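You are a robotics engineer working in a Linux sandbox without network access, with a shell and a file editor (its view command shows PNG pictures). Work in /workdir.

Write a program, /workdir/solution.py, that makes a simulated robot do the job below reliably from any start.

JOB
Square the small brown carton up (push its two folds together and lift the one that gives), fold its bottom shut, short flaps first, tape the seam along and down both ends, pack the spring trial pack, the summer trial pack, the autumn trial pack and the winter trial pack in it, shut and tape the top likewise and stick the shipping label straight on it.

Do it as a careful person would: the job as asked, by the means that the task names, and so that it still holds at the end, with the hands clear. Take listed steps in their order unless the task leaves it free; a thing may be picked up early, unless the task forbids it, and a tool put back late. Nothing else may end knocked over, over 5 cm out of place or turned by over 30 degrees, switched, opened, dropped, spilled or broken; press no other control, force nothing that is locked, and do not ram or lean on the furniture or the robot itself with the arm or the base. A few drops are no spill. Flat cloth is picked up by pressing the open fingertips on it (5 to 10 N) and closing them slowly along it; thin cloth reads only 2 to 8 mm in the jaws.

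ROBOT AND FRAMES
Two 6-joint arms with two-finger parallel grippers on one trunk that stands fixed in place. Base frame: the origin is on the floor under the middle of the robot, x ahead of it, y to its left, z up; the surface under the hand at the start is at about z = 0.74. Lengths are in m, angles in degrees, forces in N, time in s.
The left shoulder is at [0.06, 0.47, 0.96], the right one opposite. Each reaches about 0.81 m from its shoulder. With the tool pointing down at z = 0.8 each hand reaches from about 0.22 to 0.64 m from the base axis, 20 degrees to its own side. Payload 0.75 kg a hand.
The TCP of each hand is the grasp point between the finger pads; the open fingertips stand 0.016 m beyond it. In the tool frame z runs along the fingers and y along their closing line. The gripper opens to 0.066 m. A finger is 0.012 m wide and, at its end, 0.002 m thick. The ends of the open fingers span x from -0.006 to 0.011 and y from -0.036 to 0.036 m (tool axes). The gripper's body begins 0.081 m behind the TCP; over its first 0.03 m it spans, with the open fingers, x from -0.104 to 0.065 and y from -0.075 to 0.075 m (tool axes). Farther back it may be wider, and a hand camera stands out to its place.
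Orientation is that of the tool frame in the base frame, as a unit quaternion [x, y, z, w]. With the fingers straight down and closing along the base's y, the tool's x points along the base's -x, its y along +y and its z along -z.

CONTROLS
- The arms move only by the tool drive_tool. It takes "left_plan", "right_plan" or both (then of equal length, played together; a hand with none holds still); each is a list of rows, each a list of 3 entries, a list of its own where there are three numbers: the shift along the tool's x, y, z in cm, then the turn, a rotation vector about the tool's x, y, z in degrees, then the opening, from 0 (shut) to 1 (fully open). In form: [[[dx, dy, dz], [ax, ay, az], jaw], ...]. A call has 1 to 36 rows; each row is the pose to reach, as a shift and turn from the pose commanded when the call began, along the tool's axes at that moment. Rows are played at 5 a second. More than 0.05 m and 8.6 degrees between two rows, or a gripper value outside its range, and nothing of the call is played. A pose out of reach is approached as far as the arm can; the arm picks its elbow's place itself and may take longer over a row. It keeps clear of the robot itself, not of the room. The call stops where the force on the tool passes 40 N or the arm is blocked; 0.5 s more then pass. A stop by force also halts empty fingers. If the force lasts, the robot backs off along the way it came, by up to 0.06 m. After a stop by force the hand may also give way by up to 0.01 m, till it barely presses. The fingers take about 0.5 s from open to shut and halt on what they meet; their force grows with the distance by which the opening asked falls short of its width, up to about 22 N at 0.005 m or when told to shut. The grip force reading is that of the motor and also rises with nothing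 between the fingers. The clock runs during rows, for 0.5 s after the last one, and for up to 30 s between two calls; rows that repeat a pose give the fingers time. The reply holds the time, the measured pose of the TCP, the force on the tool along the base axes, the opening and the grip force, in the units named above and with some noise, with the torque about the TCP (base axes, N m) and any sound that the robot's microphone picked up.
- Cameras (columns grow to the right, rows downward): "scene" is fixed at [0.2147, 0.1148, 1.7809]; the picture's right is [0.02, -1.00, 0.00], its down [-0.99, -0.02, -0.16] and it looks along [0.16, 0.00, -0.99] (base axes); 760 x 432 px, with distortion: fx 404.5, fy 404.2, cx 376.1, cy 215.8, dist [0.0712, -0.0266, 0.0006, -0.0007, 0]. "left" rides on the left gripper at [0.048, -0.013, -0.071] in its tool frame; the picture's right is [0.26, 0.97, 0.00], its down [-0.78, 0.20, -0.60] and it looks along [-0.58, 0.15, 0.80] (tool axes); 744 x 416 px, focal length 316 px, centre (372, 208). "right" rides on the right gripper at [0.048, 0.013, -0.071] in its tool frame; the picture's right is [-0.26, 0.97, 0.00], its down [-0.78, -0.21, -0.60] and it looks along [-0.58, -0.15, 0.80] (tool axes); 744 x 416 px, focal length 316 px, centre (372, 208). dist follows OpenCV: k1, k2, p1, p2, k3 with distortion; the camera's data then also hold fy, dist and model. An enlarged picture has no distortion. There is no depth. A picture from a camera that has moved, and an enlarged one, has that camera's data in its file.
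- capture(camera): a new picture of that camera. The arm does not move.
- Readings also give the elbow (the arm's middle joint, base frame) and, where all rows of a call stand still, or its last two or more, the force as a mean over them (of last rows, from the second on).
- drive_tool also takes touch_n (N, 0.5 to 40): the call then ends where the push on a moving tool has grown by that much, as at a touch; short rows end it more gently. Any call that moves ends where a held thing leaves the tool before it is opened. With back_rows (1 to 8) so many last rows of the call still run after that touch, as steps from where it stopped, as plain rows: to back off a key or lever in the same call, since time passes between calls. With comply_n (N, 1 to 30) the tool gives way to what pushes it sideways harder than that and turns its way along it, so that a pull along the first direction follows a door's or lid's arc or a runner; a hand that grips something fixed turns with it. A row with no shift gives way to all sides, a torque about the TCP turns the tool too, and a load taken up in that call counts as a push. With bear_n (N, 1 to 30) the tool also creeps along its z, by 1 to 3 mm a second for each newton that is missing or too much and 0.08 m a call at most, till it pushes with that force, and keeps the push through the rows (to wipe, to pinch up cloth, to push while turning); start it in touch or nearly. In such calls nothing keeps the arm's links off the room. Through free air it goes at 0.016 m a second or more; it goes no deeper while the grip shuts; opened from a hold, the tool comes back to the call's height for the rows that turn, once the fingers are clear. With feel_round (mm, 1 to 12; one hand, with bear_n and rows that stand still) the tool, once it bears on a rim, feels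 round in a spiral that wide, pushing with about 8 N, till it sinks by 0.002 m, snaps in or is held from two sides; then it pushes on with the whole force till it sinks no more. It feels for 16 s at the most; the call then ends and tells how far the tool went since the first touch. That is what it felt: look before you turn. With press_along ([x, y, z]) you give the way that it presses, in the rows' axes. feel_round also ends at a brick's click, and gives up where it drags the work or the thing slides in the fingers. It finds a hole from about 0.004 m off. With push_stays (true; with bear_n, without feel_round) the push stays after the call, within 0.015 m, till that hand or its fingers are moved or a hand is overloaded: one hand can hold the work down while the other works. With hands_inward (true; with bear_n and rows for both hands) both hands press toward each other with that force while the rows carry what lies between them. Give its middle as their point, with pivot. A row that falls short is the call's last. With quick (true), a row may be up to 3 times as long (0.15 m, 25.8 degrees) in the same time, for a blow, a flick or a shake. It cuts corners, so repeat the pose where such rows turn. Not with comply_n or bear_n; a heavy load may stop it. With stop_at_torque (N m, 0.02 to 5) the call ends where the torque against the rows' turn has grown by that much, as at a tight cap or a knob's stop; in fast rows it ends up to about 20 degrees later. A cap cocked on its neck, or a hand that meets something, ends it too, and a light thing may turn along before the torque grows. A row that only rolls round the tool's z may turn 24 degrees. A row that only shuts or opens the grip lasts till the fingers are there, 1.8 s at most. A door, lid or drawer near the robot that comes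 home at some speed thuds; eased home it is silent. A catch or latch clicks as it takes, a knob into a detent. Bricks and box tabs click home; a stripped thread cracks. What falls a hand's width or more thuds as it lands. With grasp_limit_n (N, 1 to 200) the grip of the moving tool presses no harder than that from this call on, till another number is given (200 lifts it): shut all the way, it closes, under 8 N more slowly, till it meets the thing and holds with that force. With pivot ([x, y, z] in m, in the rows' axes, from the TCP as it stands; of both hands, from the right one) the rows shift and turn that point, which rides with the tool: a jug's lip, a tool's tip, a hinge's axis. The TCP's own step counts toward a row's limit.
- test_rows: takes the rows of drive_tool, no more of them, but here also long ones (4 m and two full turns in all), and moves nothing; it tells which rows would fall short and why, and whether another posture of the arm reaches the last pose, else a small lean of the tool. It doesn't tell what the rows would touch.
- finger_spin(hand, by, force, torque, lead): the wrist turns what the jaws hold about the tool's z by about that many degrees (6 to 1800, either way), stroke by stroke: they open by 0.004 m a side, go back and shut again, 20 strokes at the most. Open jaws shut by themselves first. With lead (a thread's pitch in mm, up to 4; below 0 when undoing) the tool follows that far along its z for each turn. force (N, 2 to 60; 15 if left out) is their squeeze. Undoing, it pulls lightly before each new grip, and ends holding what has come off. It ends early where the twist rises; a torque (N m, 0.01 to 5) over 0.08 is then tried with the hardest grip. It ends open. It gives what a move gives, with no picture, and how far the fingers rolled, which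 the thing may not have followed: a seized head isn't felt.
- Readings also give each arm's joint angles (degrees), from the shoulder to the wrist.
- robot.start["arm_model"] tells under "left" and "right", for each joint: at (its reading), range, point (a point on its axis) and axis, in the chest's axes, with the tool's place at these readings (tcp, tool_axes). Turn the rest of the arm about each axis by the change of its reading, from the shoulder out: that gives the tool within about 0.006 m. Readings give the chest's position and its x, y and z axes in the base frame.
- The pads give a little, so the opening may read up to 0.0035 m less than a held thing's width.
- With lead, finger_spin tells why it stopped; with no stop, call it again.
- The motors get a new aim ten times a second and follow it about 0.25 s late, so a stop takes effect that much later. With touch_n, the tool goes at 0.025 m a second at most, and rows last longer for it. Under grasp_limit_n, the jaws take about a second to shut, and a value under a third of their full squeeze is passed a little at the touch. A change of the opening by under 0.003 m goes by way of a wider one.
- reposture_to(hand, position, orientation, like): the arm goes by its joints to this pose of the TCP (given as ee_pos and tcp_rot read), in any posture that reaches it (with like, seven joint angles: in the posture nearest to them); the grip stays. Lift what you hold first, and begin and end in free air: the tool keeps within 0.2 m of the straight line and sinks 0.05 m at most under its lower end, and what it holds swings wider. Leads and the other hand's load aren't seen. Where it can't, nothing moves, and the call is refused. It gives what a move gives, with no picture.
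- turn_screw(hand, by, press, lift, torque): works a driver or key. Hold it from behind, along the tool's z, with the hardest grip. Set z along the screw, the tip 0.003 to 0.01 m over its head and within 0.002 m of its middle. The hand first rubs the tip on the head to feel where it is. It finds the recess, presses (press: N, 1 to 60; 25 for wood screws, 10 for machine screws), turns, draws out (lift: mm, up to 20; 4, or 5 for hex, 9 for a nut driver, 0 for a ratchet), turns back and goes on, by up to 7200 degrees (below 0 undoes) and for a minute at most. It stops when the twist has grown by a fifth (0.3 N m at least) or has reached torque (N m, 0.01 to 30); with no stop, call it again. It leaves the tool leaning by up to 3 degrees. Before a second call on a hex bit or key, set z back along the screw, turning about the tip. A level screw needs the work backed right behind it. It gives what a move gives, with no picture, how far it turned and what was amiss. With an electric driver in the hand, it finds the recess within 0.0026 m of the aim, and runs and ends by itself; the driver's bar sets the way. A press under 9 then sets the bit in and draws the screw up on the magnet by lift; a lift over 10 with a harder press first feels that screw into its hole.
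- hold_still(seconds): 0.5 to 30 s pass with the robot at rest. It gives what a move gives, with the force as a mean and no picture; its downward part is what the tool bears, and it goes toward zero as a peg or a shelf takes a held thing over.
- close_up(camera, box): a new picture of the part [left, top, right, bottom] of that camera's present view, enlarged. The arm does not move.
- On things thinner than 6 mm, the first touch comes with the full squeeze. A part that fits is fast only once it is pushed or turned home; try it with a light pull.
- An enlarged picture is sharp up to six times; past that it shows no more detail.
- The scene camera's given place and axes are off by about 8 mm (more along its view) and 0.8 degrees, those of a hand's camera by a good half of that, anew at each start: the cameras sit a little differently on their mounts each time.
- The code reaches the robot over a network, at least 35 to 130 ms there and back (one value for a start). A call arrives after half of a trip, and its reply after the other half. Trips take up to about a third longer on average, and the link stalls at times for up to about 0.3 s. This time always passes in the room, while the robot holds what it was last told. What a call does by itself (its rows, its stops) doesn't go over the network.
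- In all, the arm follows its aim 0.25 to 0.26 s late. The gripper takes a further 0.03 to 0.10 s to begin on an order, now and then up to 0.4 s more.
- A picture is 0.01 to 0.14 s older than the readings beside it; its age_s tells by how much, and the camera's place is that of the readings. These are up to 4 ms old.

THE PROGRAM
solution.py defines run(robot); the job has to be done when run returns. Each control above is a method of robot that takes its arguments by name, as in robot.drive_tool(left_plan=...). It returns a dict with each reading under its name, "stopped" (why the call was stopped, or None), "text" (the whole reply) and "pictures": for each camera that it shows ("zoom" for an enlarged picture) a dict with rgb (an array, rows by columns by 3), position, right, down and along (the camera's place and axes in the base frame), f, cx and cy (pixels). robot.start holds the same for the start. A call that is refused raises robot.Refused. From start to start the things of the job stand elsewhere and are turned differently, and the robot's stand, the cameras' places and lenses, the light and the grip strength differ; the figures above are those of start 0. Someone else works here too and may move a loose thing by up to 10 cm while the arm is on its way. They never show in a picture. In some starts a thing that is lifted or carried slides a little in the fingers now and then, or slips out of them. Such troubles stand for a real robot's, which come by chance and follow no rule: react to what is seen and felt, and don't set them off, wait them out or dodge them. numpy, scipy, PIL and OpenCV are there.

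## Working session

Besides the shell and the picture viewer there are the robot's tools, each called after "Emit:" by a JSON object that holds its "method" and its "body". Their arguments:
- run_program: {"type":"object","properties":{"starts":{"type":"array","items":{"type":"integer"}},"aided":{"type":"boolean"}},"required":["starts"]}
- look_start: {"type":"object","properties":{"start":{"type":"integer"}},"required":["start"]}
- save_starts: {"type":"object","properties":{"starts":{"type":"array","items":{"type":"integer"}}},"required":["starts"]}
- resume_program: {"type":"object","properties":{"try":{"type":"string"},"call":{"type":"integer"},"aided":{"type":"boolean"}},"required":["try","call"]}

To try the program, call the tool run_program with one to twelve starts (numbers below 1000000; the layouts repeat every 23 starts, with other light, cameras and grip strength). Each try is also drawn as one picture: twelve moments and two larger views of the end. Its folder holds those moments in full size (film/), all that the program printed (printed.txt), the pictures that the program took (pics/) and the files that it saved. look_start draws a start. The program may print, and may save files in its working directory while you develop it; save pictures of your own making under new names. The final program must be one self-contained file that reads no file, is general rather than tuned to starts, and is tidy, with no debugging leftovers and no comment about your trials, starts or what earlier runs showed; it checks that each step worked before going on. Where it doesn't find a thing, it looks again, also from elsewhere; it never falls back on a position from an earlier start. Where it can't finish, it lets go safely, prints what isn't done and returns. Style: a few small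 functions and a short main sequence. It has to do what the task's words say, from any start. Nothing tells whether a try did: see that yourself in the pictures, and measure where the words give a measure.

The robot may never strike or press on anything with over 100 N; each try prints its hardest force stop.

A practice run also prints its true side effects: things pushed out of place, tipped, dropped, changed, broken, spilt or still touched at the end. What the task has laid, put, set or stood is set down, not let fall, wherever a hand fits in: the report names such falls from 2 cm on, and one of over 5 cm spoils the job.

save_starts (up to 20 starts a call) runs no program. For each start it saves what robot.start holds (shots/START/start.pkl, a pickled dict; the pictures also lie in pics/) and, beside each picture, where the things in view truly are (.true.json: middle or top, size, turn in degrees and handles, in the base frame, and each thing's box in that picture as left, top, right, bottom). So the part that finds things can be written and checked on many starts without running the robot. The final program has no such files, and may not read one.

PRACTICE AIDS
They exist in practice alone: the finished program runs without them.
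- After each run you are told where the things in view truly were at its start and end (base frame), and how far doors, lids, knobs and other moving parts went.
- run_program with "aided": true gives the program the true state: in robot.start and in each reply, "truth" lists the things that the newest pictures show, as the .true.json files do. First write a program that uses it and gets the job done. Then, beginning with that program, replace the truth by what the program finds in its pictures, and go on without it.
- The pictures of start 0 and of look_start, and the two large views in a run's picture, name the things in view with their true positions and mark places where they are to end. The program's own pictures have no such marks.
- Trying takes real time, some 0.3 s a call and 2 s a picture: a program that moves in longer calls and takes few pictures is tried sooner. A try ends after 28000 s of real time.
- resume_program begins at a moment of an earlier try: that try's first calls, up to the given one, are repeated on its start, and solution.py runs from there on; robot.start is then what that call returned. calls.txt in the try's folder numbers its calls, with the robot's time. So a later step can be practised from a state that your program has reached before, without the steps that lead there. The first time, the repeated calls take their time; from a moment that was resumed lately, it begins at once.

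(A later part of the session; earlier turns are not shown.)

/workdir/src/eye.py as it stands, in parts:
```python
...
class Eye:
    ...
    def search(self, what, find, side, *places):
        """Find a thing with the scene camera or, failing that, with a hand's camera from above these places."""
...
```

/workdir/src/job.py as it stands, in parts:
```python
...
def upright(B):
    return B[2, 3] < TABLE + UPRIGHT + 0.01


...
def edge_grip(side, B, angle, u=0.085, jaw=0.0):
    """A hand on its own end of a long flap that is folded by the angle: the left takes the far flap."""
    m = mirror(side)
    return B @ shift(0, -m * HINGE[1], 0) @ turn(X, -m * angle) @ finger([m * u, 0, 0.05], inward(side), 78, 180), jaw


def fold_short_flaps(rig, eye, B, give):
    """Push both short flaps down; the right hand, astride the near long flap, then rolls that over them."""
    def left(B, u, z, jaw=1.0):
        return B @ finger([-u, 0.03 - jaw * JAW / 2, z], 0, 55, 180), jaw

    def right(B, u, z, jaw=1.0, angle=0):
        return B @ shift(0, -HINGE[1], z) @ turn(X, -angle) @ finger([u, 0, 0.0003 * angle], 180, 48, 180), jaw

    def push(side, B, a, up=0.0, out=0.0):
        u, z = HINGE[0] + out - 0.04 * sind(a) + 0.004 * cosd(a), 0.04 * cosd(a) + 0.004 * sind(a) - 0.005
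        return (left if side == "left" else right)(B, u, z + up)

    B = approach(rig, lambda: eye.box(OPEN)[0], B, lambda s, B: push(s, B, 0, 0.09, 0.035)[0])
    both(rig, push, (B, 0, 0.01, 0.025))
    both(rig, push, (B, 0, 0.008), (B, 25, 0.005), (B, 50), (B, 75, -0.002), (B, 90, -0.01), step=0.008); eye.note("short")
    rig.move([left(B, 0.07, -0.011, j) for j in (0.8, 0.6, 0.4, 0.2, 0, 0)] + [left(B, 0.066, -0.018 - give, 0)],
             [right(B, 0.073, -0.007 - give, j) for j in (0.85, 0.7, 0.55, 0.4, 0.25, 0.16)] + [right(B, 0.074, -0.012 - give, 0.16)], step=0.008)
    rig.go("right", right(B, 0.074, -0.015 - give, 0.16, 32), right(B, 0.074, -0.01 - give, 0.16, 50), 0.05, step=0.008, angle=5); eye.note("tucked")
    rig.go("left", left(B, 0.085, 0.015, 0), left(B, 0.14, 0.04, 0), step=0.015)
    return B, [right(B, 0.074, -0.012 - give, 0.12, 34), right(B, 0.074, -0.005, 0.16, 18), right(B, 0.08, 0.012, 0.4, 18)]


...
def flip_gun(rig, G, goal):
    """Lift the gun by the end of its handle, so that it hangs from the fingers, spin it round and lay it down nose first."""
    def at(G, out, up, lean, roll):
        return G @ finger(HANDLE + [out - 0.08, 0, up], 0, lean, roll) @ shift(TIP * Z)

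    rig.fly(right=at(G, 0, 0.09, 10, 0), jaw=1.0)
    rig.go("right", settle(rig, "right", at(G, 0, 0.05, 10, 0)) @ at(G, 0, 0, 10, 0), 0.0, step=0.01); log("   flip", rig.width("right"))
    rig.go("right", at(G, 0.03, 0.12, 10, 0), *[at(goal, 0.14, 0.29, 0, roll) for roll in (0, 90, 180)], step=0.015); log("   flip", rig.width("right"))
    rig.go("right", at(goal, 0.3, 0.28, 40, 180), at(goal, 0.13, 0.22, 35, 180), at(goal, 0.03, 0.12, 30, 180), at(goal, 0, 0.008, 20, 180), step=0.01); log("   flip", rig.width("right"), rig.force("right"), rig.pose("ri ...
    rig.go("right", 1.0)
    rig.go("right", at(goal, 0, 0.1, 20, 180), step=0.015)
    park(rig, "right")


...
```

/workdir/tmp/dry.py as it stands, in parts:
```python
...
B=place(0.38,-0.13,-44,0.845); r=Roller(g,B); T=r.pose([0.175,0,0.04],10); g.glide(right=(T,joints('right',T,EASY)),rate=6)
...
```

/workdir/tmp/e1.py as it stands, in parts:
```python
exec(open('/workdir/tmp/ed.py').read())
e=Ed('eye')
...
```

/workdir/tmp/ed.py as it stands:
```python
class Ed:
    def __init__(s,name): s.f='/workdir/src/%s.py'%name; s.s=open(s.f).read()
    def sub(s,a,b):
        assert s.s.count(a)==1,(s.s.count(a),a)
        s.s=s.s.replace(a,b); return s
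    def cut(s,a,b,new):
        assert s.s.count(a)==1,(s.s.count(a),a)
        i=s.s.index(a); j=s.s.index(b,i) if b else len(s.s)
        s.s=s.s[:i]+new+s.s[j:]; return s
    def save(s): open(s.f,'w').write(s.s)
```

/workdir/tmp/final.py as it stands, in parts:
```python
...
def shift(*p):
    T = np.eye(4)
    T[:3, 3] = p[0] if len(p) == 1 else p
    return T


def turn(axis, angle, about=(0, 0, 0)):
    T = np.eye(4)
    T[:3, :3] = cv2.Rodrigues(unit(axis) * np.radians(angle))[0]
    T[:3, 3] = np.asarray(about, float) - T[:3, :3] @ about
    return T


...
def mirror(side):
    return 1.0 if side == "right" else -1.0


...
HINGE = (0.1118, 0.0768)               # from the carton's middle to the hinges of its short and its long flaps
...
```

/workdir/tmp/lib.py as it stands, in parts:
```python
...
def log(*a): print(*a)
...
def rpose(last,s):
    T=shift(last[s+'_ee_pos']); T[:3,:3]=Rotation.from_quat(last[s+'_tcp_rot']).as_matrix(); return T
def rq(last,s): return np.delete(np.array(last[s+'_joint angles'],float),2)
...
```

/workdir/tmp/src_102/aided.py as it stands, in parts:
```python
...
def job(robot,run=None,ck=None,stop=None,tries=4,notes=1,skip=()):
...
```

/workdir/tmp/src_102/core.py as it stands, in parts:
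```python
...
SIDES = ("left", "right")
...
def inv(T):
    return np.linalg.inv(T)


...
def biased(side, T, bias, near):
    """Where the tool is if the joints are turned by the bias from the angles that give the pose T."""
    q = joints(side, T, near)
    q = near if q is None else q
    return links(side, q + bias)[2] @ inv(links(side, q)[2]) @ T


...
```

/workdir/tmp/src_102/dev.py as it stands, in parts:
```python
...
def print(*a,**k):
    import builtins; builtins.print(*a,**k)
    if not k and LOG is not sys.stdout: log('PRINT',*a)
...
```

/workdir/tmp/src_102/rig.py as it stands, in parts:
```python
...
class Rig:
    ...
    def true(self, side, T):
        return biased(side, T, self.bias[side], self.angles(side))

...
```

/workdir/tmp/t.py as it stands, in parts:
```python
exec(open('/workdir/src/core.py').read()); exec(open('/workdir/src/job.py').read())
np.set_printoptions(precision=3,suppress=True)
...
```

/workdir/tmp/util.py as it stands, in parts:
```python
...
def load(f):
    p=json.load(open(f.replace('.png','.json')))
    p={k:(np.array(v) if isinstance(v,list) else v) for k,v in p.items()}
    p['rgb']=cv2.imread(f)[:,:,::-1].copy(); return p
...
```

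```bash
cd /workdir; for d in runs/104_*; do echo "#### $d"; sed -n '/VARIANT/,$p' $d/log.txt | cut -c1-250; done
```

```text
#### runs/104_start273
VARIANT 1 13:00:17
   drag 0.0218
  gun #63 0.499 -0.430 21 err (1 -2 0.6) m0.95 1.9s
   flip 0.0219
   flip 0.022
   flip 0.0222 [-8.8  0.6 21.3] [ 0.3635 -0.49    0.7825]
TRUE flipped #75 [0.491, -0.462, 0.767] 20.0 176
  dropped over [ 0.513 -0.413 17.638] 0.9
   drag 0.0221
TRUE before #85 [0.538, -0.505, 0.767] 56.0 176
  dropped on its rim [ 0.557 -0.475 50.444] 0.53
  dropped over [ 0.531 -0.452 53.296] 0.94
   drag 0.0223
  dropped over [ 0.495 -0.426 17.202] 0.9
   flip 0.0216
   flip 0.0216
   flip 0.0216 [-3.2 -1.   8.9] [ 0.361  -0.4913  0.7786]
  dropped flat [ 0.508 -0.413 20.761] 0.95
   drag 0.0216
  dropped flat [ 0.444 -0.463 11.582] 0.94
TRUE after #124 [0.409, -0.477, 0.769] 11.0 0
  gun #126 0.443 -0.465 12 err (-0 -2 0.7) m0.95 2.3s
   drag 0.0217
  gun #138 0.565 -0.406 126 err (-1 -4 0.6) m0.91 2.0s
TRUE before #145 [0.662, -0.424, 0.769] 125.0 0
  dropped flat [  0.636  -0.403 125.078] 0.93
  dropped flat [  0.562  -0.42  133.524] 0.93
   drag 0.0218
  dropped flat [ 0.451 -0.464 11.449] 0.94
TRUE after #166 [0.416, -0.478, 0.769] 11.0 0
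done 418.2
#### runs/104_start280
VARIANT 2 13:00:26
  gun #60 0.543 -0.431 -10 err (14 6 3.1) m0.86 3.5s
  stays 0.76 [-0.0032  0.0065  0.3963]
    grasp [0.0067 0.0043 0.0012] 0.0219
TRUE before #83 [0.377, -0.607, 0.767] 135.0 175
  dropped flat [  0.451  -0.63  -15.178] 0.0
  dropped flat [  0.37   -0.583 -28.455] 0.87
  dropped over [  0.332  -0.623 137.806] 0.94
  dropped over [  0.342  -0.621 137.055] 0.88
  dropped over [  0.331  -0.612 136.056] 0.9
   drag 0.0223
  dropped flat [  0.508  -0.5   -28.563] 0.81
  dropped over [ 0.513 -0.427 18.728] 0.87
   flip 0.0216
   flip 0.0214
   flip 0.0216 [-14.4   1.   30.2] [ 0.3658 -0.4965  0.7857]
  dropped flat [ 0.502 -0.42  19.631] 0.94
  dropped flat [ 0.512 -0.417 22.742] 0.93
   drag 0.0215
  #131 drive_tool:  | right hand out of reach, approached as far as the arm can: row 5 (row 5: the arm can't take that pose from this posture; short by 0.004 m and 4.0 degrees)
  #132 drive_tool:  | right hand out of reach, approached as far as the arm can: row 1 (row 1: the arm can't take that pose from this posture; short by 0.008 m and 4.0 degrees)
PRINT fetch gun: a pose is out of reach
  dropped flat [ 0.513 -0.431  4.778] 0.94
  dropped flat [ 0.524 -0.426  6.524] 0.92
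TRUE after #143 [0.475, -0.441, 0.769] 4.0 0
done 355.8
#### runs/104_start284
VARIANT 0 13:00:16
   drag 0.0217
  gun #65 0.496 -0.425 21 err (9 -1 2.4) m0.97 3.0s
   flip 0.0218
   flip 0.0218
   flip 0.0218 [-8.   2.2 23. ] [ 0.3655 -0.491   0.7854]
TRUE flipped #77 [0.482, -0.465, 0.767] 20.0 176
  dropped over [ 0.51  -0.415 18.189] 0.92
   drag 0.0223
TRUE before #89 [0.562, -0.476, 0.767] 105.0 176
  dropped over [  0.524  -0.449 103.395] 0.88
   drag 0.0219
  dropped over [ 0.507 -0.424 18.658] 0.91
   flip 0.022
   flip 0.0219
   flip 0.0219 [-7.6 -0.6 24.3] [ 0.3649 -0.4924  0.7858]
  dropped flat [ 0.509 -0.41  22.451] 0.95
   drag 0.0219
  dropped flat [ 0.646 -0.418 -2.262] 0.92
TRUE after #123 [0.598, -0.427, 0.769] -3.0 0
done 311.7
```

```bash
cd /workdir; sed -i 's/at(goal, 0, 0.008, 20, 180), step=0.01/at(goal, 0, 0.015, 20, 180), step=0.01/' src/job.py; cp -r src tmp/src_104; sed -n '/== 17/,$p' runs/102_start275/log.txt | cut -c1-250; echo; sed -n '/== 17/,$p' runs/102_start276/log.txt | cut -c1-250; for s in 284 286; do echo "## $s"; grep -n -B14 -A6 'PRINT fold flaps' runs/102_start$s/log.txt | cut -c1-230; done; grep -h 'label lies' runs/102*/printed.txt
```

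```text
== 17 sticking the label on call 639 t 1082.7
  box #640 shut 0.415 -0.148 -47 [89. 88.] m0.97 0.5s
  label match 0.00
  label match 0.93
  label #643 0.585 0.300 -20 m0.93 0.3s
  label match 0.93
  label #647 0.585 0.300 -20 m0.93 0.3s
   down -0.00266471286088954
  box #673 shut 0.422 -0.150 -46 [88. 88.] m0.95 0.3s
  label match 0.97
PRINT The label lies 3.2 degrees off the carton's length.
== 18 putting the tape gun back call 674 t 1148.5
FINISHED call 674 t 1148.5

== 17 sticking the label on call 600 t 993.2
  box #601 shut 0.373 -0.140 -46 [89. 88.] m0.96 0.5s
  label match 0.01
  label match 0.94
  label #604 0.595 0.225 -6 m0.94 0.3s
  label match 0.94
  label #608 0.595 0.226 -6 m0.94 0.3s
   down -0.006454570204683763
  box #636 shut 0.373 -0.140 -46 [87. 88.] m0.95 0.5s
  label match 0.99
PRINT The label lies 0.4 degrees off the carton's length.
== 18 putting the tape gun back call 637 t 1061.2
FINISHED call 637 t 1061.2
## 284
169-  stays 0.99 [ 0.004  -0.0007 -0.092 ]
170-  inside autumn 0.0015719999999999998
171-  in_carton #422 autumn True m0.98 0.1s
172-== 14 packing the winter pack call 422 t 723.1
173-  box #423 open 0.333 0.036 -88 [ -3. -24.] m0.92 0.6s
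174-  pack #426 winter 0.470 0.227 88 [0.052 0.09  0.04 ] m0.93 0.6s
175-  stays 0.99 [ 0.0029  0.0002 -0.4969]
176-  inside winter 0.002888
177-  in_carton #443 winter True m0.93 0.1s
178-== 15 folding the top call 443 t 752.5
179-  box #444 open 0.333 0.036 -88 [ -3. -24.] m0.88 0.5s
180-  box #445 open 0.333 0.036 -88 [ -3. -25.] m0.87 0.6s
181-  box #447 open 0.332 0.036 -88 [ -2. -24.] m0.88 0.5s
182-  #457 drive_tool: stopped in row 15 (right hand): the force on the tool passed its limit at 40 N (the readin | 
183:PRINT fold flaps: stopped in row 15 (right hand): the force on the tool passed its limit at 40 N (the readings are from after the stop); the commanded pose is now the measured one
184-  box #464 open 0.337 0.029 -83 [-5. 36.] m0.93 0.5s
185-  box #465 open 0.337 0.029 -82 [-3. 37.] m0.92 0.5s
186-  box #467 open 0.337 0.027 -83 [35. 37.] m0.94 0.5s
187-  box #481 folded 0.340 0.028 -83 [38. 40.] m0.95 0.6s
188-== 16 taping the top call 481 t 842.5
189-  box #483 folded 0.340 0.028 -83 [39. 40.] m0.95 0.6s
## 286
166-  stays 0.92 [-0.0047  0.0005 -0.0604]
167-  inside autumn 0.0025239999999999998
168-  in_carton #407 autumn True m0.99 0.1s
169-== 14 packing the winter pack call 407 t 697.6
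170-  box #408 open 0.333 0.037 -90 [ -1. -32.] m0.90 0.7s
171-  pack #411 winter 0.530 0.423 90 [0.052 0.09  0.04 ] m0.99 0.6s
172-  stays 0.83 [-0.0038 -0.002  -1.1134]
173-  inside winter 0.00268
174-  in_carton #428 winter True m0.99 0.1s
175-== 15 folding the top call 428 t 726.8
176-  box #429 open 0.333 0.038 -90 [ -1. -32.] m0.86 0.6s
177-  box #430 open 0.333 0.038 -90 [ -1. -33.] m0.87 0.6s
178-  box #432 open 0.333 0.038 -90 [ -2. -32.] m0.87 0.6s
179-  #442 drive_tool: stopped in row 14 (right hand): the force on the tool passed its limit at 40 N (the readin | 
180:PRINT fold flaps: stopped in row 14 (right hand): the force on the tool passed its limit at 40 N (the readings are from after the stop); the commanded pose is now the measured one
181-  box #449 open 0.331 0.038 -88 [-8. 36.] m0.93 0.6s
182-  box #450 open 0.331 0.038 -88 [-9. 36.] m0.94 0.6s
183-  box #452 open 0.331 0.038 -88 [ 3. 36.] m0.94 0.5s
184-  #456 drive_tool: stopped in row 4 (right hand): the held thing left the tool; the commanded pose is now the | 
185-  box #467 folded 0.331 0.036 -88 [41. 40.] m0.95 0.6s
186-== 16 taping the top call 467 t 818.5
The label lies 3.2 degrees off the carton's length.
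The label lies 0.4 degrees off the carton's length.
The label lies 1.2 degrees off the carton's length.
The label lies 0.1 degrees off the carton's length.
The label lies 0.3 degrees off the carton's length.
The label lies 0.1 degrees off the carton's length.
The label lies 0.5 degrees off the carton's length.
The label lies 0.2 degrees off the carton's length.
The label lies 0.3 degrees off the carton's length.
The label lies 0.3 degrees off the carton's length.
```

```bash
cd /workdir; cat src/aided.py; cat tmp/lib.py; grep -h 'bias\|trim' runs/102_start275/log.txt
```

```text
def diff(A,B,period=360): return '(%.0f %.0f %.1f)'%(*(1000*(A-B)[:2,3]),wrap(heading(A[:3,0])-heading(B[:3,0]),period))
def safe(f):
    def h(*a,**k):
        try: f(*a,**k)
        except (KeyError,IndexError) as e: log('   (no truth)',repr(e))
    return h
def at3(T): return '%.3f %.3f %.0f'%tuple(numbers(T))
class Seen(Eye):
    """the real eye, with its answers logged beside the truth"""
    def watch(s,f,report,*a,**k):
        t=time.process_time()
        try: r=f(s,*a,**k)
        except Failed:
            log('  NOT SEEN',f.__name__,'#%d'%s.rig.robot.n,'match %.2f'%getattr(s,'match',0)); raise
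        if not s.rig.robot.truth: report=lambda g,r: ' '.join([str(x) for x in a if isinstance(x,str)]+[at3(x) if np.shape(x)==(4,4) else str(np.round(x,3 if np.abs(x).max()<1 else 0)) if not isinstance(x,(bool,np.bool_)) else str(x) for x in (r if isinstance(r,tuple) else (r,))])
        safe(lambda: log('  %s #%d'%(f.__name__,s.rig.robot.n),report(s.rig,r),'m%.2f'%getattr(s,'match',0),'%.1fs'%(time.process_time()-t)))(); return r
    def tube(s,**k): return s.watch(Eye.tube,lambda g,r:'%s a%.0f true a%.0f err %s'%(at3(r[0]),r[1],twall(g),diff(r[0],CF(g))),**k)
    def box(s,*a): return s.watch(Eye.box,lambda g,r:'%s %s f%s true %s w%.0f t%s err %s'%(a[0],at3(r[0]),np.round(r[1]).astype(int),tflaps(g),twall(g),g.robot.now.get('C',{}).get('tilt'),diff(r[0],BF(g))),*a)
    def pack(s,n): return s.watch(Eye.pack,lambda g,r:'%s %s %s err %s tilt %s'%(n,at3(r[0]),'' if (r[1]==PACK).all() else r[1],diff(r[0],TP(g,n+' trial pack'),180),g.robot.truth[n+' trial pack']['tilt']),n)
    def gun(s): return s.watch(Eye.gun,lambda g,r:'%s err %s'%(at3(r),diff(r,GF(g))))
    def held_gun(s,G,B): return s.watch(Eye.held_gun,lambda g,r:'swing %.1f lat %.0f true %.0f tilt %.0f'%(r[1],1000*apply(inv(B)@r[0],ROLLER)[1],1000*apply(inv(BF(g))@gun_true(g),ROLLER)[1],np.degrees(r[0][2,2])),G,B)
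    def label(s): return s.watch(Eye.label,lambda g,r:'%s err %s'%(at3(r),diff(r,TP(g,'shipping label')@turn(Z,90),180)))
    def in_carton(s,n): return s.watch(Eye.in_carton,lambda g,r:'%s %s at %s tilt %s'%(n,r,apply(inv(BF(g)),g.robot.truth[n+' trial pack']['centre']).round(3),g.robot.truth[n+' trial pack']['tilt']),n)
    def find_edge(s):
        Eye.find_edge(s); log('  edge %.3f'%s.edge,'cam',s.whole.camera[:3,3],'rest',s.rig.rest['right'][:2,3])
    def trim_wrist(s,side):
        Eye.trim_wrist(s,side); log('  bias',side,s.rig.bias[side].round(1))
    @safe
    def note(s,tag,gun=None):
        g=s.rig; t=g.robot.truth
        if not NOTES or not t: return
        F=[g.force(h).round(0).astype(int) for h in SIDES]
        if tag=='grasp': s.view(gun_shape(GF(g)),0.05); log('    grasp',apply(inv(GF(g)),g.pose('right')[:3,3])-HANDLE,g.width('right')); return
        if not isinstance(tag,str): s.view(tube_shape(*s.lying),0.06); log('   ',tag,'#%d'%g.robot.n,round(twall(g)),at3(CF(g)),*F); return
        s.view(block(s.standing,[0.24,0.2,0]),0.06); B=BF(g); x=''
        if gun: G=inv(B)@gun_true(g); x='roller %s phi %.0f read %s'%(apply(G,ROLLER).round(3),heading([-G[2,0],-G[0,0]]),gun.now().round(3))
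        elif 'label' in g.task:
            l=t['shipping label']; x='label %s %s %s'%(apply(inv(B),l['centre']).round(3),round(wrap(l['yaw']+90-heading(B[:3,0]))),l['tilt'])
        log('   ',tag,'#%d'%g.robot.n,at3(B),tflaps(g),*F,x)
NOTES=1
def roller_note(s,p=None,error=None):
    g=s.rig; x=''; mm=lambda v:re.sub(' +',' ',str((1000*np.array(v)).round().astype(int)))
    rip='rip' in re.findall(r'\w+',g.last['text'])
    if NOTES<2 and not rip: return
    if NOTES>2 and g.robot.truth:
        g.robot.eye.view(block(s.B,[0.24,0.2,0]),0.06); G=inv(BF(g))@gun_true(g); x='true %s phi %.0f'%(mm(apply(G,ROLLER)),heading([-G[2,0],-G[0,0]]))
    log('   #%d'%g.robot.n,*(('want',mm(p),'err',mm(error)) if p is not None else ()),'read',mm(s.now()),x,'F',(s.B[:3,:3].T@g.force('right')).round().astype(int),'RIP' if rip else '')
Roller.note=roller_note
def job(robot,run=None,ck=None,stop=None,tries=4,notes=1,skip=()):
    global NOTES; NOTES=notes
    g,eye=begin(robot,run,ck)
    for k,(what,step,*a) in list(enumerate(STEPS))[g.k:stop]:
        if k in skip: continue
        g.task=what; g.k=k; snap(g,'s%d'%k); log('==',k,what,'call',g.robot.n,'t',g.last['clock'])
        try: persist(g,eye,step,*a,tries=tries)
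        except (Failed,robot.Refused) as e: log('GAVE UP',what,e); return g,eye
    g.k=k+1; snap(g,'s%d'%(k+1)); log('FINISHED call',g.robot.n,'t',g.last['clock']); return g,eye
def guarded(f):
    import traceback
    try: f()
    except Exception as e: log('CRASH',repr(e)[:300],' < '.join('%s:%d'%(t.name,t.lineno) for t in traceback.extract_tb(e.__traceback__)[::-1][:8]))
import sys,os,glob,pickle,json
os.chdir('/workdir')
exec(''.join(open('src/%s.py'%n).read() for n in ('core','things','rig','eye','job') if os.path.exists('src/%s.py'%n)))
np.set_printoptions(precision=4, suppress=True, linewidth=200)
def log(*a): print(*a)
def load(f):
    d=pickle.load(open(f,'rb')); d['pic']=dict(d['pic']); d['pic']['rgb']=cv2.imdecode(d['pic']['rgb'],1); d['f']=f; d['n']=int(os.path.basename(f)[:4])
    for k in('position','right','down','along'): d['pic'][k]=np.array(d['pic'][k],float)
    return d
def files(run,pat='*'): return sorted(glob.glob('runs/%s/data/*%s*.pkl'%(run,pat)))
def proj(pic,P,E=np.eye(4)):
    """E: correction applied to the points (true base -> the camera's nominal world)"""
    d=apply(E,P)-pic['position']
    x=d@pic['right']/(d@pic['along']); y=d@pic['down']/(d@pic['along'])
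    if 'dist' in pic:
        k1,k2,p1,p2,k3=pic['dist']; r2=x*x+y*y; s=1+k1*r2+k2*r2*r2+k3*r2**3
        x,y=x*s+2*p1*x*y+p2*(r2+2*x*x),y*s+p1*(r2+2*y*y)+2*p2*x*y
    return np.stack([pic['cx']+pic['f']*x,pic['cy']+pic.get('fy',pic['f'])*y],-1)
def rpose(last,s):
    T=shift(last[s+'_ee_pos']); T[:3,:3]=Rotation.from_quat(last[s+'_tcp_rot']).as_matrix(); return T
def rq(last,s): return np.delete(np.array(last[s+'_joint angles'],float),2)
CUBE=np.array([[a,b,c] for a in(-.5,.5) for b in(-.5,.5) for c in(-.5,.5)])
def corr(v,c): return shift(c)@twist(v)@shift(-c)
def truecam(run,verbose=False):
    fn='runs/%s/truecam.npy'%run
    if os.path.exists(fn) and not verbose: return np.load(fn)
    obs=[]; k=run.split('start')[1]
    pic=json.load(open('shots/%s/pics/000_scene.json'%k))
    for a in('position','right','down','along'): pic[a]=np.array(pic[a],float)
    for t in json.load(open('shots/%s/pics/000_scene.true.json'%k))['things']:
        if 'box' in t and len(t.get('size',''))==3 and t.get('tilt',0)<=2 and t['name'] not in('red tape gun','leaflet'):
            obs.append((pic,apply(place(*t['centre'][:2],t['yaw'],t['centre'][2]),CUBE*t['size']),np.array(t['box'],float),t['name']))
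    c=obs[0][0]['position']
    def res(v):
        E=corr(v,c); r=[]
        for pic,P,b,n in obs:
            uv=proj(pic,P,E); e=(np.r_[uv.min(0),uv.max(0)]-b)/pic['f']*1000*np.linalg.norm(P[0]-c)
            e[(b<=1)|(b>=np.array([757,429,757,429]))]=0; r.append(e)
        return np.r_[np.concatenate(r),v[:3]/0.008,v[3:]/0.6]
    s=least_squares(res,np.zeros(6),loss='cauchy',f_scale=1.5,x_scale=[.01,.01,.01,1,1,1])
    if verbose: print(run,len(obs),s.x,'med',np.median(np.abs(s.fun)).round(2),'shift at table',(1000*(apply(corr(s.x,c),[0.38,0,0.85])-[0.38,0,0.85])).round(1),'cam',c)
    if verbose>1: print(np.c_[s.fun[:-6].reshape(-1,4).round(1)],[o[3] for o in obs])
    np.save(fn,corr(s.x,c)); return corr(s.x,c)
def montage(ims,cols,w=400,fn='tmp/a.png'):
    ims=[cv2.resize(i,(w,int(w*ims[0].shape[0]/ims[0].shape[1])),interpolation=cv2.INTER_AREA) for i in ims]
    while len(ims)%cols: ims.append(ims[0]*0)
    cv2.imwrite(fn,np.vstack([np.hstack(ims[i:i+cols]) for i in range(0,len(ims),cols)])[...,::-1])
def shot(k):
    d=pickle.load(open('shots/%s/start.pkl'%k,'rb')); pic=dict(d['pictures']['scene'])
    for a in('position','right','down','along'): pic[a]=np.array(pic[a],float)
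    T={t['name'].replace('small brown carton','C').strip():t for t in json.load(open('shots/%s/pics/000_scene.true.json'%k))['things']}
    return d,pic,T
SHOTS=sorted(int(os.path.basename(p)) for p in glob.glob('shots/*'))
def calibrated(run):
    fn='runs/%s/cal.pkl'%run
    if os.path.exists(fn): return pickle.load(open(fn,'rb'))
    O=[]
    for f in files(run,'calleft')+files(run,'calright'):
        d=load(f); s=d['tag'][3:]; T=rpose(d['last'],s); v=View(d['pic'],tint=(0,1)); o=v.camera[:3,3]
        if np.linalg.norm(np.cross(unit(T[:3,3]-o),T[:3,2]))<0.5: continue
        p,sc=v.wedge(apply(T,finger_shape(0)),0.035); p=p+v.project(apply(T,TIP*Z))
        if sc>0.62: O.append((s,rq(d['last'],s),T,v,p))
    def res(x):
        E=inv(corr(x[:6],o)); r=[(v.project(apply(E@biased(s,T,x[6:12] if s=='left' else x[12:],q),TIP*Z))-p)/v.scale(T[:3,3])*2000 for s,q,T,v,p in O]
        return np.r_[np.ravel(r),x[:3]/0.007,x[3:6]/0.55,x[6:]/np.tile([.85,.3,.4,1.5,1.3,1.5],2)]
    s=least_squares(res,np.zeros(18),loss='soft_l1',x_scale=np.r_[[.01]*3,[1]*15]); print(run,len(O),'rms',np.sqrt(np.mean(s.fun[:-18]**2)).round(2),'max',np.abs(s.fun[:-18]).max().round(1),(s.x[:3]*1000).round(0),s.x[3:].round(1))
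    E=corr(s.x[:6],o); r=(E,{'left':s.x[6:12],'right':s.x[12:]},View(load(files(run,'cal0')[0])['pic'],E).table_colour()); pickle.dump(r,open(fn,'wb')); return r
def getview(run,d):
    E,b,tint=calibrated(run); v=View(d['pic'],E,tint)
    for s in SIDES: v.hide(bulk(s,rq(d['last'],s))); v.hide([[*apply(rpose(d['last'],s),[0,y*d['last'][s+'_gripper_width'],z]),r] for y in(-.5,.5) for z,r in((0,0.02),(-0.035,0.03))])
    return v,tint
def draw(v,parts,txt='',votes=None):
    im=v.rgb.copy() if votes is None else cv2.cvtColor(np.uint8(127+127*np.clip(votes,-1,1)),cv2.COLOR_GRAY2RGB)
    for p in v.project(parts): cv2.polylines(im,[cv2.convexHull(np.int32(p*16))],True,(255,0,255),1,cv2.LINE_AA,4)
    cv2.putText(im,txt,(4,24),0,.8,(255,255,0),2); return im
RUNS=[r[5:] for r in sorted(glob.glob('runs/086_*'))]
class Off(Eye):
    def __init__(s,views,tint): s.views=list(views); s.tint=tint; s.packed=set()
    def view(s,points=None,margin=0): return s.views[0] if points is None else s.views[-1]
    def hand_view(s,side): return s.views[-1]
def twall(t):
    for k in('C left wall','C right wall'):
        if k in t: return t[k]['now']
    if 'C back wall' in t: return 180-t['C back wall']['now']
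def tC(t):
    if 'C' in t: c=t['C']; return place(*c['centre'][:2],c['yaw'])
    c=t['C inside']; return place(*c['top'][:2],c['yaw'])@shift(0,0.045,0)
def tB(t):
    if 'C' in t:
        c=t['C']; up=c['centre'][2]>0.83; a=twall(t) or 90
        return place(c['centre'][0],c['centre'][1],c['yaw'],0.917 if up else 0.845)@shift(0.075*cosd(a),0.0768*sind(a) if up else -0.0768*sind(a),0)
    t=t['C inside']; return place(t['top'][0],t['top'][1],t['yaw'],0.917 if t['top'][2]>0.88 else 0.845)
def tflaps(d):
    up=tB(d['now'])[2,3]>0.88; w='bottom' if up else 'top'
    return [round(d['truth'].get('C %s %s flap'%(n,w),{}).get('now',0)) for n in ('front' if up else 'back','right','back' if up else 'front','left')]
def getview(d):
    """the View as the program had it"""
    e=d['eye']; cam=d['camera']
    if cam=='scene':
        v=View(d['pic'],e['error'],e['tints']['scene'])
        for s in SIDES:
            T=biased(s,rpose(d['last'],s),d['bias'][s],rq(d['last'],s))
            v.hide(bulk(s,rq(d['last'],s))); v.hide([[*apply(T,[0,y*d['last'][s+'_gripper_width'],z]),0.02-z/3] for y in(-.5,.5) for z in(0,-0.035)])
    else:
        R=rpose(d['last'],cam); v=View(d['pic'],biased(cam,R,d['bias'][cam],rq(d['last'],cam))@inv(R),e['tints'].get(cam)); v.hidden[:]=1
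    return v
  trim left [0.015  0.014  4.8454] 0.938965380191803
  bias left [ 0.   0.   0.2  0.5 -3.1 -4.8]
  trim right [-0.0129  0.02    2.8587] 0.9827120304107666
  bias right [ 0.1  0.1 -0.6 -0.5 -1.4  2.9]
```

```bash
cd /workdir; grep -H 'label lies' runs/09[5-9]*/printed.txt runs/10[0-2]*/printed.txt | awk '{print $1,$4}' | sed 's/runs.//; s/.printed.txt:The//' | while read r a; do echo "$r $a $(grep -h 'bias left' runs/$r/log.txt) $(grep -h 'trim left' runs/$r/log.txt | tail -1| cut -c1-45) $(sed -n '/== 17/,$p' runs/$r/log.txt | grep -m1 ' box' | cut -c1-36) $(sed -n '/== 17/,$p' runs/$r/log.txt | grep ' label #' | tail -1| cut -c13-30)"; done; python3 -c "
import json
for t in json.load(open('/workdir/shots/22/pics/000_scene.true.json'))['things']:
    if 'label' in t['name']: print(t)
"; ls runs/102_start275/data | tail -12; ls runs/102_start275/film
```

```text
095_start232 0.5   bias left [-0.1 -0.5 -0.2 -0.6  0.7  2.3]   trim left [-0.0087 -0.0073 -2.3217] 0.98823   box #664 shut 0.382 -0.133 -42 f[8  0.557 0.234 1 err
096_start230 0.8   bias left [-0.5  0.4  0.4  2.9 -0.9 -2.1]   trim left [0.0008 0.0118 2.0818] 0.97876244   box #725 shut 0.374 -0.137 -45 f[8  0.594 0.226 -6 er
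096_start233 0.8   bias left [-0.1  0.1 -0.2 -0.3  1.1 -0.3]   trim left [-0.0004 -0.0094  0.3203] 0.99122   box #916 shut 0.377 -0.139 -47 f[8  0.563 0.263 10 er
096_start236 1.9   bias left [ 0.9 -0.4  0.1 -2.2 -0.5  0.7]   trim left [-0.0048 -0.0059 -0.721 ] 0.92276   box #725 shut 0.380 -0.137 -47 f[8  0.606 0.215 10 er
098_start253 1.0   bias left [-0.3  0.2  0.3  2.8 -1.  -1.6]   trim left [0.0089 0.005  1.6145] 0.98532623   box #618 shut 0.373 -0.141 -47 f[8  0.596 0.225 -6 er
098_start254 0.6   bias left [ 1.   0.3 -0.1 -1.2 -0.4  2.3]   trim left [-0.0184 -0.0104 -2.296 ] 0.96469   box #679 shut 0.404 -0.142 -46 f[8  0.653 0.162 -28 e
098_start256 0.8   bias left [-0.2  0.2 -0.2 -0.2  1.  -0.5]   trim left [0.0036 0.0019 0.4645] 0.98477458   box #623 shut 0.375 -0.141 -47 f[8  0.562 0.262 10 er
098_start257 0.0   bias left [ 0.7  0.1 -0.2 -3.1  1.1  1.6]   trim left [-0.0078 -0.0163 -1.6309] 0.94865   box #601 shut 0.376 -0.146 -46 f[8  0.604 0.245 20 er
098_start258 1.7   bias left [ 0.8 -0.1  0.4 -3.7  1.2  2.7]   trim left [-0.0162 -0.0098 -2.7441] 0.95216   box #606 shut 0.376 -0.137 -46 f[8  0.620 0.190 10 er
098_start259 0.5   bias left [ 0.7 -0.   0.2 -2.  -0.7 -0.2]   trim left [-0.0074  0.003   0.1669] 0.98984   box #647 shut 0.378 -0.138 -47 f[8  0.606 0.215 10 er
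098_start260 0.0   bias left [ 1.3  0.1  0.2 -2.3 -0.7  2.4]   trim left [-0.0242 -0.0118 -2.4385] 0.98698   box #622 shut 0.375 -0.140 -46 f[8  0.554 0.227 -0 er
098_start261 0.1   bias left [ 1.1 -0.5 -0.3 -3.5 -0.3 -0.7]   trim left [ 0.0084 -0.0066  0.745 ] 0.93589   box #605 shut 0.379 -0.138 -47 f[8  0.580 0.334 -27 e
098_start262 1.1   bias left [ 0.6 -0.4 -0.4 -2.   2.4 -0. ]   trim left [-0.0004 -0.0086  0.0363] 0.90973   box #617 shut 0.386 -0.135 -47 f[8  0.588 0.229 11 er
098_start263 0.0   bias left [-0.3 -1.  -0.  -0.2  1.7  0.8]   trim left [ 0.0043 -0.0015 -0.8187] 0.86898   box #584 shut 0.382 -0.136 -48 f[8  0.525 0.198 -18 e
098_start264 0.5   bias left [ 0.7 -0.1 -0.1  0.  -1.2  4.9]   trim left [-0.0328 -0.0118 -4.8763] 0.97470   box #695 shut 0.377 -0.137 -46 f[8  0.578 0.165 -8 er
099_start265 1.0   bias left [ 0.7 -0.8 -0.1 -0.5 -1.4  3.4]   trim left [-0.0061 -0.0106 -3.4405] 0.96871   box #586 shut 0.379 -0.136 -46 [89  0.571 0.205 -17 m
099_start266 1.8   bias left [ 1.4  0.  -0.1 -5.1  0.4  3.5]   trim left [-0.0037 -0.0085 -3.4553] 0.95214   box #695 shut 0.378 -0.131 -47 [87  0.615 0.231 19 m0
099_start269 0.3   bias left [ 0.7  0.1 -0.1 -1.9 -0.3 -0.6]   trim left [-0.0034 -0.0053  0.6413] 0.98400   box #622 shut 0.374 -0.141 -47 [88  0.616 0.196 -9 m0
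099_start271 0.1   bias left [-0.   0.  -0.3 -1.9  3.4  1. ]   trim left [ 0.0063 -0.0108 -0.9805] 0.93753   box #576 shut 0.386 -0.138 -46 [88  0.583 0.180 -3 m0
102_start275 3.2   bias left [ 0.   0.   0.2  0.5 -3.1 -4.8]   trim left [0.015  0.014  4.8454] 0.93896538   box #640 shut 0.415 -0.148 -47 [89  0.585 0.300 -20 m
102_start276 0.4   bias left [-0.5  0.3  0.2  2.9 -0.8 -0.9]   trim left [0.0029 0.0027 0.9118] 0.98374760   box #601 shut 0.373 -0.140 -46 [89  0.595 0.226 -6 m0
102_start278 1.2   bias left [-0.2 -0.4 -0.3 -0.5  0.7  2.1]   trim left [-0.0061 -0.009  -2.08  ] 0.96772   box #575 shut 0.377 -0.142 -47 [87  0.559 0.235 0 m0.
102_start279 0.1   bias left [-0.2  0.1 -0.2 -0.1  1.  -0.6]   trim left [0.0001 0.0023 0.5574] 0.99010914   box #586 shut 0.376 -0.145 -47 [87  0.563 0.262 10 m0
102_start281 0.3   bias left [ 0.7 -0.2  0.4 -3.7  1.2  3.1]   trim left [-0.013   0.0014 -3.0935] 0.98667   box #590 shut 0.378 -0.139 -47 [88  0.622 0.191 10 m0
102_start282 0.1   bias left [ 0.9 -0.3  0.1 -2.2 -0.6  0.3]   trim left [-0.0007 -0.0056 -0.2558] 0.98295   box #628 shut 0.375 -0.143 -47 [88  0.602 0.214 10 m0
102_start283 0.5   bias left [ 1.2  0.   0.4 -2.3 -0.6  3.3]   trim left [-0.0219 -0.0034 -3.2784] 0.98586   box #572 shut 0.375 -0.141 -48 [89  0.553 0.227 -1 m0
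102_start284 0.2   bias left [ 0.9  0.2 -0.4 -3.4 -0.4 -1.5]   trim left [0.0112 0.0009 1.5158] 0.98340910   box #600 shut 0.378 -0.134 -47 [87  0.582 0.336 -26 m
102_start285 0.3   bias left [ 0.6 -0.2 -0.2 -2.   2.4  0.4]   trim left [-0.0018 -0.0014 -0.4444] 0.97896   box #563 shut 0.377 -0.144 -47 [89  0.582 0.227 11 m0
102_start286 0.3   bias left [-0.3 -1.4  0.1 -0.3  1.8 -0.3]   trim left [0.0076 0.0031 0.285 ] 0.90982538   box #589 shut 0.380 -0.139 -48 [87  0.524 0.199 -18 m
{'name': 'shipping label', 'centre': [0.575, 0.302, 0.815], 'size': [0.076, 0.114, 0.0], 'yaw': -111.0, 'tilt': 0, 'foot_top_z': [0.814, 0.816], 'box': [246, 157, 288, 207]}
{'name': 'label feeder', 'centre': [0.6, 0.293, 0.777], 'size': [0.12, 0.118, 0.075], 'yaw': -111.0, 'tilt': 0, 'foot_top_z': [0.74, 0.815], 'box': [242, 145, 305, 202]}
0634_tape_on_top_zoom.pkl
0635_tape_on_top_zoom.pkl
0637_tape_on_wall_left.pkl
0638_tape_on_wall_right.pkl
0640_box_zoom.pkl
0641_label_on_zoom.pkl
0642_label_scene.pkl
0643_label_zoom.pkl
0646_label_scene.pkl
0647_label_zoom.pkl
0673_box_zoom.pkl
0674_label_on_zoom.pkl
00_0s.png
01_90s.png
02_139s.png
03_201s.png
04_313s.png
05_411s.png
06_632s.png
07_754s.png
08_823s.png
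09_943s.png
10_1083s.png
11_1149s.png
```

```bash
cd /workdir; cat > tmp/f1.py <<'EOF'
exec(open('/workdir/tmp/lib.py').read())
for r in sorted(glob.glob('runs/102_*'))+sorted(glob.glob('runs/100_*')):
    L=open(r+'/log.txt').read()
    m=re.search(r'== 15 .*?\n((?:.*\n)*?)== 16',L)
    if not m: continue
    ns=[int(x) for x in re.findall(r'box #(\d+) open',m.group(1))]
    n=ns[2] if len(ns)>2 else ns[-1]
    print(r[5:],n)
    for k in range(n+7,n+12):
        try: d,e,_,_=pickle.load(open(r+'/ck/%d.pkl'%k,'rb'))
        except Exception: continue
        l=d['last']; B=e['standing']
        out=[]
        for s in SIDES:
            T=inv(B)@biased(s,rpose(l,s),d['bias'][s],rq(l,s))
            out+=[(1000*T[:3,3]).round().astype(int),'ang %3.0f'%abs(np.degrees(np.arcsin(T[2,1]))),(B[:3,:3].T@l[s+'_ft_force']).round().astype(int),'w%.1f'%(1000*l[s+'_gripper_width'])]
        if k in (n+9,n+10): print('   ',k,*out)
EOF
python3 tmp/f1.py
```

```text
102_start275 503
    512 [-100   33   35] ang  53 [2 0 1] w2.7 [105 -60  46] ang  18 [-1  0  0] w2.6
    513 [-102   25   10] ang  83 [-5 -2 10] w3.8 [103 -24  10] ang  82 [ 7 -8 18] w3.1
102_start276 468
    477 [-101   34   28] ang  53 [1 0 3] w2.5 [104 -59  46] ang  18 [-2  1  1] w2.7
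    478 [-102   25    6] ang  84 [-3 -5 18] w3.6 [102 -25   7] ang  82 [ 8 -5 17] w2.9
102_start277 439
    448 [-103   47   42] ang  40 [0 4 1] w3.3 [ 82 -62  14] ang  49 [ 4 -6 10] w4.3
    449 [-98  34  33] ang  53 [3 1 2] w3.9 [102 -59  54] ang  17 [-4  3  0] w2.8
102_start278 437
    446 [-101   38   37] ang  54 [1 1 3] w2.9 [104 -60  45] ang  18 [-2  2  1] w2.8
    447 [-103   29   12] ang  85 [-4 -4 13] w3.2 [101 -28  15] ang  82 [ 11 -10  27] w4.7
102_start279 453
    462 [-100   37   32] ang  53 [1 2 1] w2.5 [104 -60  47] ang  18 [-1  1  0] w2.5
    463 [-103   30    9] ang  84 [-4 -1 13] w2.7 [101 -28  16] ang  81 [13 -8 26] w4.0
102_start281 454
    463 [-102   46   44] ang  41 [-2  1  4] w2.4 [ 82 -64  11] ang  49 [ 0 -4  6] w4.5
    464 [-101   37   34] ang  53 [1 1 2] w2.8 [102 -57  53] ang  17 [-2  2  1] w2.7
102_start282 465
    474 [-100   37   34] ang  54 [2 2 1] w2.5 [104 -60  47] ang  18 [-3  3  1] w2.4
    475 [-101   28   13] ang  84 [-4 -5 18] w3.5 [103 -25  10] ang  82 [12 -9 20] w3.3
102_start283 436
    445 [-102   47   43] ang  41 [0 1 3] w2.8 [ 83 -63   9] ang  49 [ 1 -2  2] w4.5
    446 [-101   36   34] ang  53 [2 2 0] w2.9 [103 -58  53] ang  17 [-2  2  0] w2.6
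102_start284 447
    456 [-102   36   28] ang  53 [2 2 3] w3.1 [104 -60  47] ang  18 [-2  1  1] w3.2
    457 [-106   34   11] ang  83 [-4 -2  6] w3.5 [ 97 -32  24] ang  79 [ 5 -5 10] w5.7
102_start285 433
    442 [-101   36   34] ang  54 [-1 -1  4] w2.3 [104 -61  48] ang  19 [0 1 4] w2.6
    443 [-102   30   15] ang  83 [-5 -4 22] w3.7 [103 -27  10] ang  82 [ 13 -10  20] w2.6
102_start286 432
    441 [-107   43   31] ang  54 [0 4 4] w2.5 [103 -62  48] ang  19 [ 1 -1  5] w2.9
    442 [-108   37   18] ang  83 [-1 -2  7] w4.3 [102 -35  18] ang  82 [ 4 -2  7] w4.4
```

```bash
cd /workdir; cat > tmp/e.py <<'EOF'
exec(open('/workdir/tmp/ed.py').read())
Ed('job').sub('''    m = mirror(side)
    return B @ shift(0, -m * HINGE[1], 0) @ turn(X, -m * angle)''','''    m, up = mirror(side), 0.005 * (angle > 80 and upright(B))             # the lower finger meets the end wall
    return B @ shift(0, -m * HINGE[1], up) @ turn(X, -m * angle)''').sub('def fold_short_flaps(rig, eye, B, give):','def fold_short_flaps(rig, eye, B, sink):').save()
s=open('/workdir/src/job.py').read(); s=s.replace(' - give,',' - sink,'); open('/workdir/src/job.py','w').write(s)
EOF
python3 tmp/e.py; grep -n '\bgive\b' src/job.py; python3 mk.py tmp/final.py; grep -n '#' tmp/final.py | grep -v '# ---' | sed 's/^\([0-9]*\):.*# /\1 /' ; sed -n '/def choose_rest/,/def trim_wrist/p' tmp/final.py; cat > tmp/lint.py <<'EOF'
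import ast,sys,builtins,symtable
src=open(sys.argv[1]).read(); t=ast.parse(src); top=symtable.symtable(src,'f','exec')
G={s.get_name() for s in top.get_symbols() if s.is_assigned() or s.is_imported() or s.is_namespace()}
used=set()
def walk(tb):
    for s in tb.get_symbols():
        if s.is_global() and s.is_referenced():
            used.add(s.get_name())
            if s.get_name() not in G and not hasattr(builtins,s.get_name()): print('UNDEFINED',s.get_name(),tb.get_name())
    if tb.get_type()=='function':
        def refs(t): return {s.get_name() for s in t.get_symbols() if s.is_referenced()}.union(*[refs(c) for c in t.get_children()])
        r=refs(tb)
        for s in tb.get_symbols():
            if s.is_local() and s.get_name() not in r and s.get_name() not in('_','self','.0'): print('unused local',s.get_name(),tb.get_name(),tb.get_lineno())
    for c in tb.get_children(): walk(c)
walk(top); print('unused globals',G-used)
attrs={n.attr for n in ast.walk(t) if isinstance(n,ast.Attribute) and isinstance(n.ctx,ast.Load)}
for c in t.body:
    if isinstance(c,ast.ClassDef):
        for f in c.body:
            if isinstance(f,ast.FunctionDef) and f.name not in attrs and f.name!='__init__': print('unused method',f.name)
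defs={f.name for c in t.body if isinstance(c,ast.ClassDef) for f in c.body if isinstance(f,ast.FunctionDef)}|{n.attr for n in ast.walk(t) if isinstance(n,ast.Attribute) and isinstance(n.ctx,ast.Store)}
print('unknown attrs',{n.attr for n in ast.walk(t) if isinstance(n,ast.Attribute) and isinstance(n.value,ast.Name) and n.value.id in('self','eye','rig','gun','view') and n.attr not in defs})
print('longest',sorted(len(l) for l in src.split('\n'))[-12:])
EOF
python3 tmp/lint.py tmp/final.py
```

```text
45:    return shift(give(side, rig.angles(side), force)) @ T
635:    """Roll both long flaps down by their ends, so that their creases give."""
1928 lines
10 fingertips beyond the TCP
11 widest opening
15 of the joints, in N m per degree
211 from the carton's middle to the hinges of its short and its long flaps
212 heights of the upper hinges, where the carton's frame is
218 corners of the gripper's body
220 outsides of the open fingers
222 from the middle of the gun's roll
239 true joint angles less their readings
368 log of red and blue over green, less the table's
371 corners of the shut fingers' ends
430 the table is bluer than the arms
566 the carton as it was last seen
567 where the tape gun lay, until it is back there
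568 for each pack in the carton, its end and its height
611 calibration
686 packs
715 flat, then also on a side or on end
744 carton
754 the print tells the long wall from the short one
811 tape gun and label
913 x, y, heading and least distance from the table's edge: for the flat carton,
914 for work on its flaps, for packing
916 and along its seam
917 the same for turning the tape gun over
1131 its width tells whether it lies flat or on its side
1255 the soft arms fall short
1330 the fold gives only if it is pushed between its two layers
1390 the walls stop dead at 135 degrees
1516 the lower finger meets the end wall
1657 clear of the roll
1687 how far to aim off: in free air, and on the carton
1688 to aim for on the top
1715 the arm sags, and its reach is limited
1723 the gun gives way in the fingers, about them
1728 the top's height tells how far the gun stands out of the hand
1799 upright, it starts on the bottom's tape
    def choose_rest(self):
        """Have the right arm wait farther out if it would hide the table from the scene camera."""
        work = np.vstack([grid(np.arange(0.27, 0.62, 0.04), np.arange(-0.5, 0.46, 0.04), 0.78).reshape(-1, 3),
                          grid(np.arange(0.24, 0.52, 0.02), np.arange(-0.22, 0.14, 0.02), 0.9).reshape(-1, 3)])
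        rests = [self.rig.rest["right"]] + [finger([0.06 + 0.22 * cosd(a), -0.47 - 0.22 * sind(a), 1.0], -a, 30) for a in (25, 50, 75, 95)]
        hidden = [np.mean(clearance(self.whole.camera[:3, 3], work, bulk("right", posture("right", T))) < 0) for T in rests]
        self.rig.rest["right"] = rests[np.argmin(hidden + 0.015 * np.arange(len(rests)))]

    def showings(self, side):
        """Varied poses in which the scene camera sees the shut fingertips from the side."""
        m, origin, other, poses = mirror(side), self.whole.camera[:3, 3], SIDES[side == "left"], []
        for x, y, z, toward, lean, roll in self.random.uniform([0.28, -0.02, 0.89, -30, 15, -130], [0.52, 0.46, 0.97, 110, 80, 130], (500, 6)):
            T = finger([x, -m * y, z], m * toward, lean, m * roll)
            q, p = posture(side, T), self.whole.project(T[:3, 3])
            if (margin(q) > 12 and q[2] < 140 and abs(q[3]) < 100 and q[4] > 15 and lowest(T) > 0.88
                    and (np.abs(p / self.whole.size - 0.5) < 0.42).all() and np.linalg.norm(np.cross(unit(T[:3, 3] - origin), T[:3, 2])) > 0.65
                    and clearance(origin, T[None, :3, 3], np.vstack([bulk(side, q), bulk(other, self.rig.angles(other))])) > 0):
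                poses.append((T, q))
        chosen = poses[:1]
        while len(chosen) < min(9, len(poses)):
            chosen.append(max(poses, key=lambda a: min(np.linalg.norm((a[1] - q) * [2, 2, 2, 1, 1, 0.3]) for _, q in chosen)))
        return [T for T, _ in sorted(chosen, key=lambda a: a[1][5])]

    def show(self, side):
        """Show the fingertips to the scene camera; returns the readings and the picture for each pose."""
        rig, shown = self.rig, []
        for T in self.showings(side):
            rig.fly(**{side: T}, jaw=0.0)
            shown.append((side, rig.reading(side), rig.angles(side), self.view(rig.reading(side)[:3, 3], 0.08)))
        park(rig, side)
        return shown

    def calibrate(self, shown):
        """Learn the errors of the scene camera's pose and of the joint readings from where the fingertips are seen."""
        def errors(x):
            x, origin = x * np.r_[[0.008] * 3, [0.6] * 3, [0.9, 0.3, 0.4, 2.0, 1.3, 0] * 2], shift(self.whole.camera[:3, 3])
            return origin @ twist(x) @ inv(origin), dict(zip(SIDES, x[6:].reshape(2, 6)))

        def expected(x):
            error, bias = errors(x)
            return [(view, inv(error) @ biased(s, T, bias[s], q)) for s, T, q, view in shown]

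        def misses(x):
            return np.array([(view.project(apply(T, TIP * Z)) - p) / view.scale(T[:3, 3]) for (view, T), p in zip(expected(x), tips)])

        x = np.zeros(18)
        for reach in (0.05, 0.008):
            tips, sure = map(np.array, zip(*[view.wedge(apply(T, FINGERS), apply(T, TIP * Z), reach) for view, T in expected(x)]))
            weight = np.clip(sure / 0.3 - 1, 0, 1)[:, None] / 0.0006
            for loss in ("soft_l1", "cauchy"):
                x = least_squares(lambda x: np.r_[(weight * misses(x)).ravel(), x], x, loss=loss, f_scale=2.0, xtol=1e-3).x
        good = [s for (s, *_), miss, score in zip(shown, misses(x), sure) if np.linalg.norm(miss) < 0.002 and score > 0.38]
        if min(good.count(s) for s in SIDES) < 5:
            raise Failed("the fingertips are not seen well enough")
        self.error, self.rig.bias = errors(x)

    def find_edge(self):
        """Learn where the table's near edge is."""
        self.whole, xs = self.view(), np.arange(0.16, 0.4, 0.002)
        table = self.whole.sample(self.whole.votes(table=1, grey=-1), grid(xs, np.arange(-0.3, 0.45, 0.004), TABLE))
        self.edge = xs[np.argmin(np.cumsum((table > 0.3).mean(axis=1) - 0.15))]

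    def trim_wrist(self, side):
unused local s joints 134
unused local a joints 134
unused local b joints 134
unused local c joints 134
unused local side yielding 165
unused local q yielding 165
unused local point yielding 165
unused local worst legs 268
unused local jaw move 280
unused local k genexpr 293
unused local jaw glide 298
unused local flipped fly 313
unused local done resume 340
unused local jaw reached 344
unused local radius drum 521
unused local low drum 521
unused local high drum 521
unused local work choose_rest 613
unused local reach calibrate 645
unused local error expected 651
unused local bias expected 651
unused local orders find 710
unused local name obstacles 727
unused local k flap_angle 788
unused local x shape 840
unused local x find 847
unused local y find 847
unused local edge seam 861
unused local pose both 929
unused local ways both 929
unused local force bear 939
unused local start bear 939
unused local above approach 1036
unused local size outline 1057
unused local size any_grips 1088
unused local size packing_grips 1094
unused local pose close_in 1286
unused local errors close_in 1286
unused local force swing 1369
unused local eye fold_long_flaps 1542
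unused local side grips 1544
unused globals {'run', 'set_aside', 'pack'}
unknown attrs set()
longest [143, 143, 144, 145, 145, 146, 151, 151, 154, 157, 162, 162]
```

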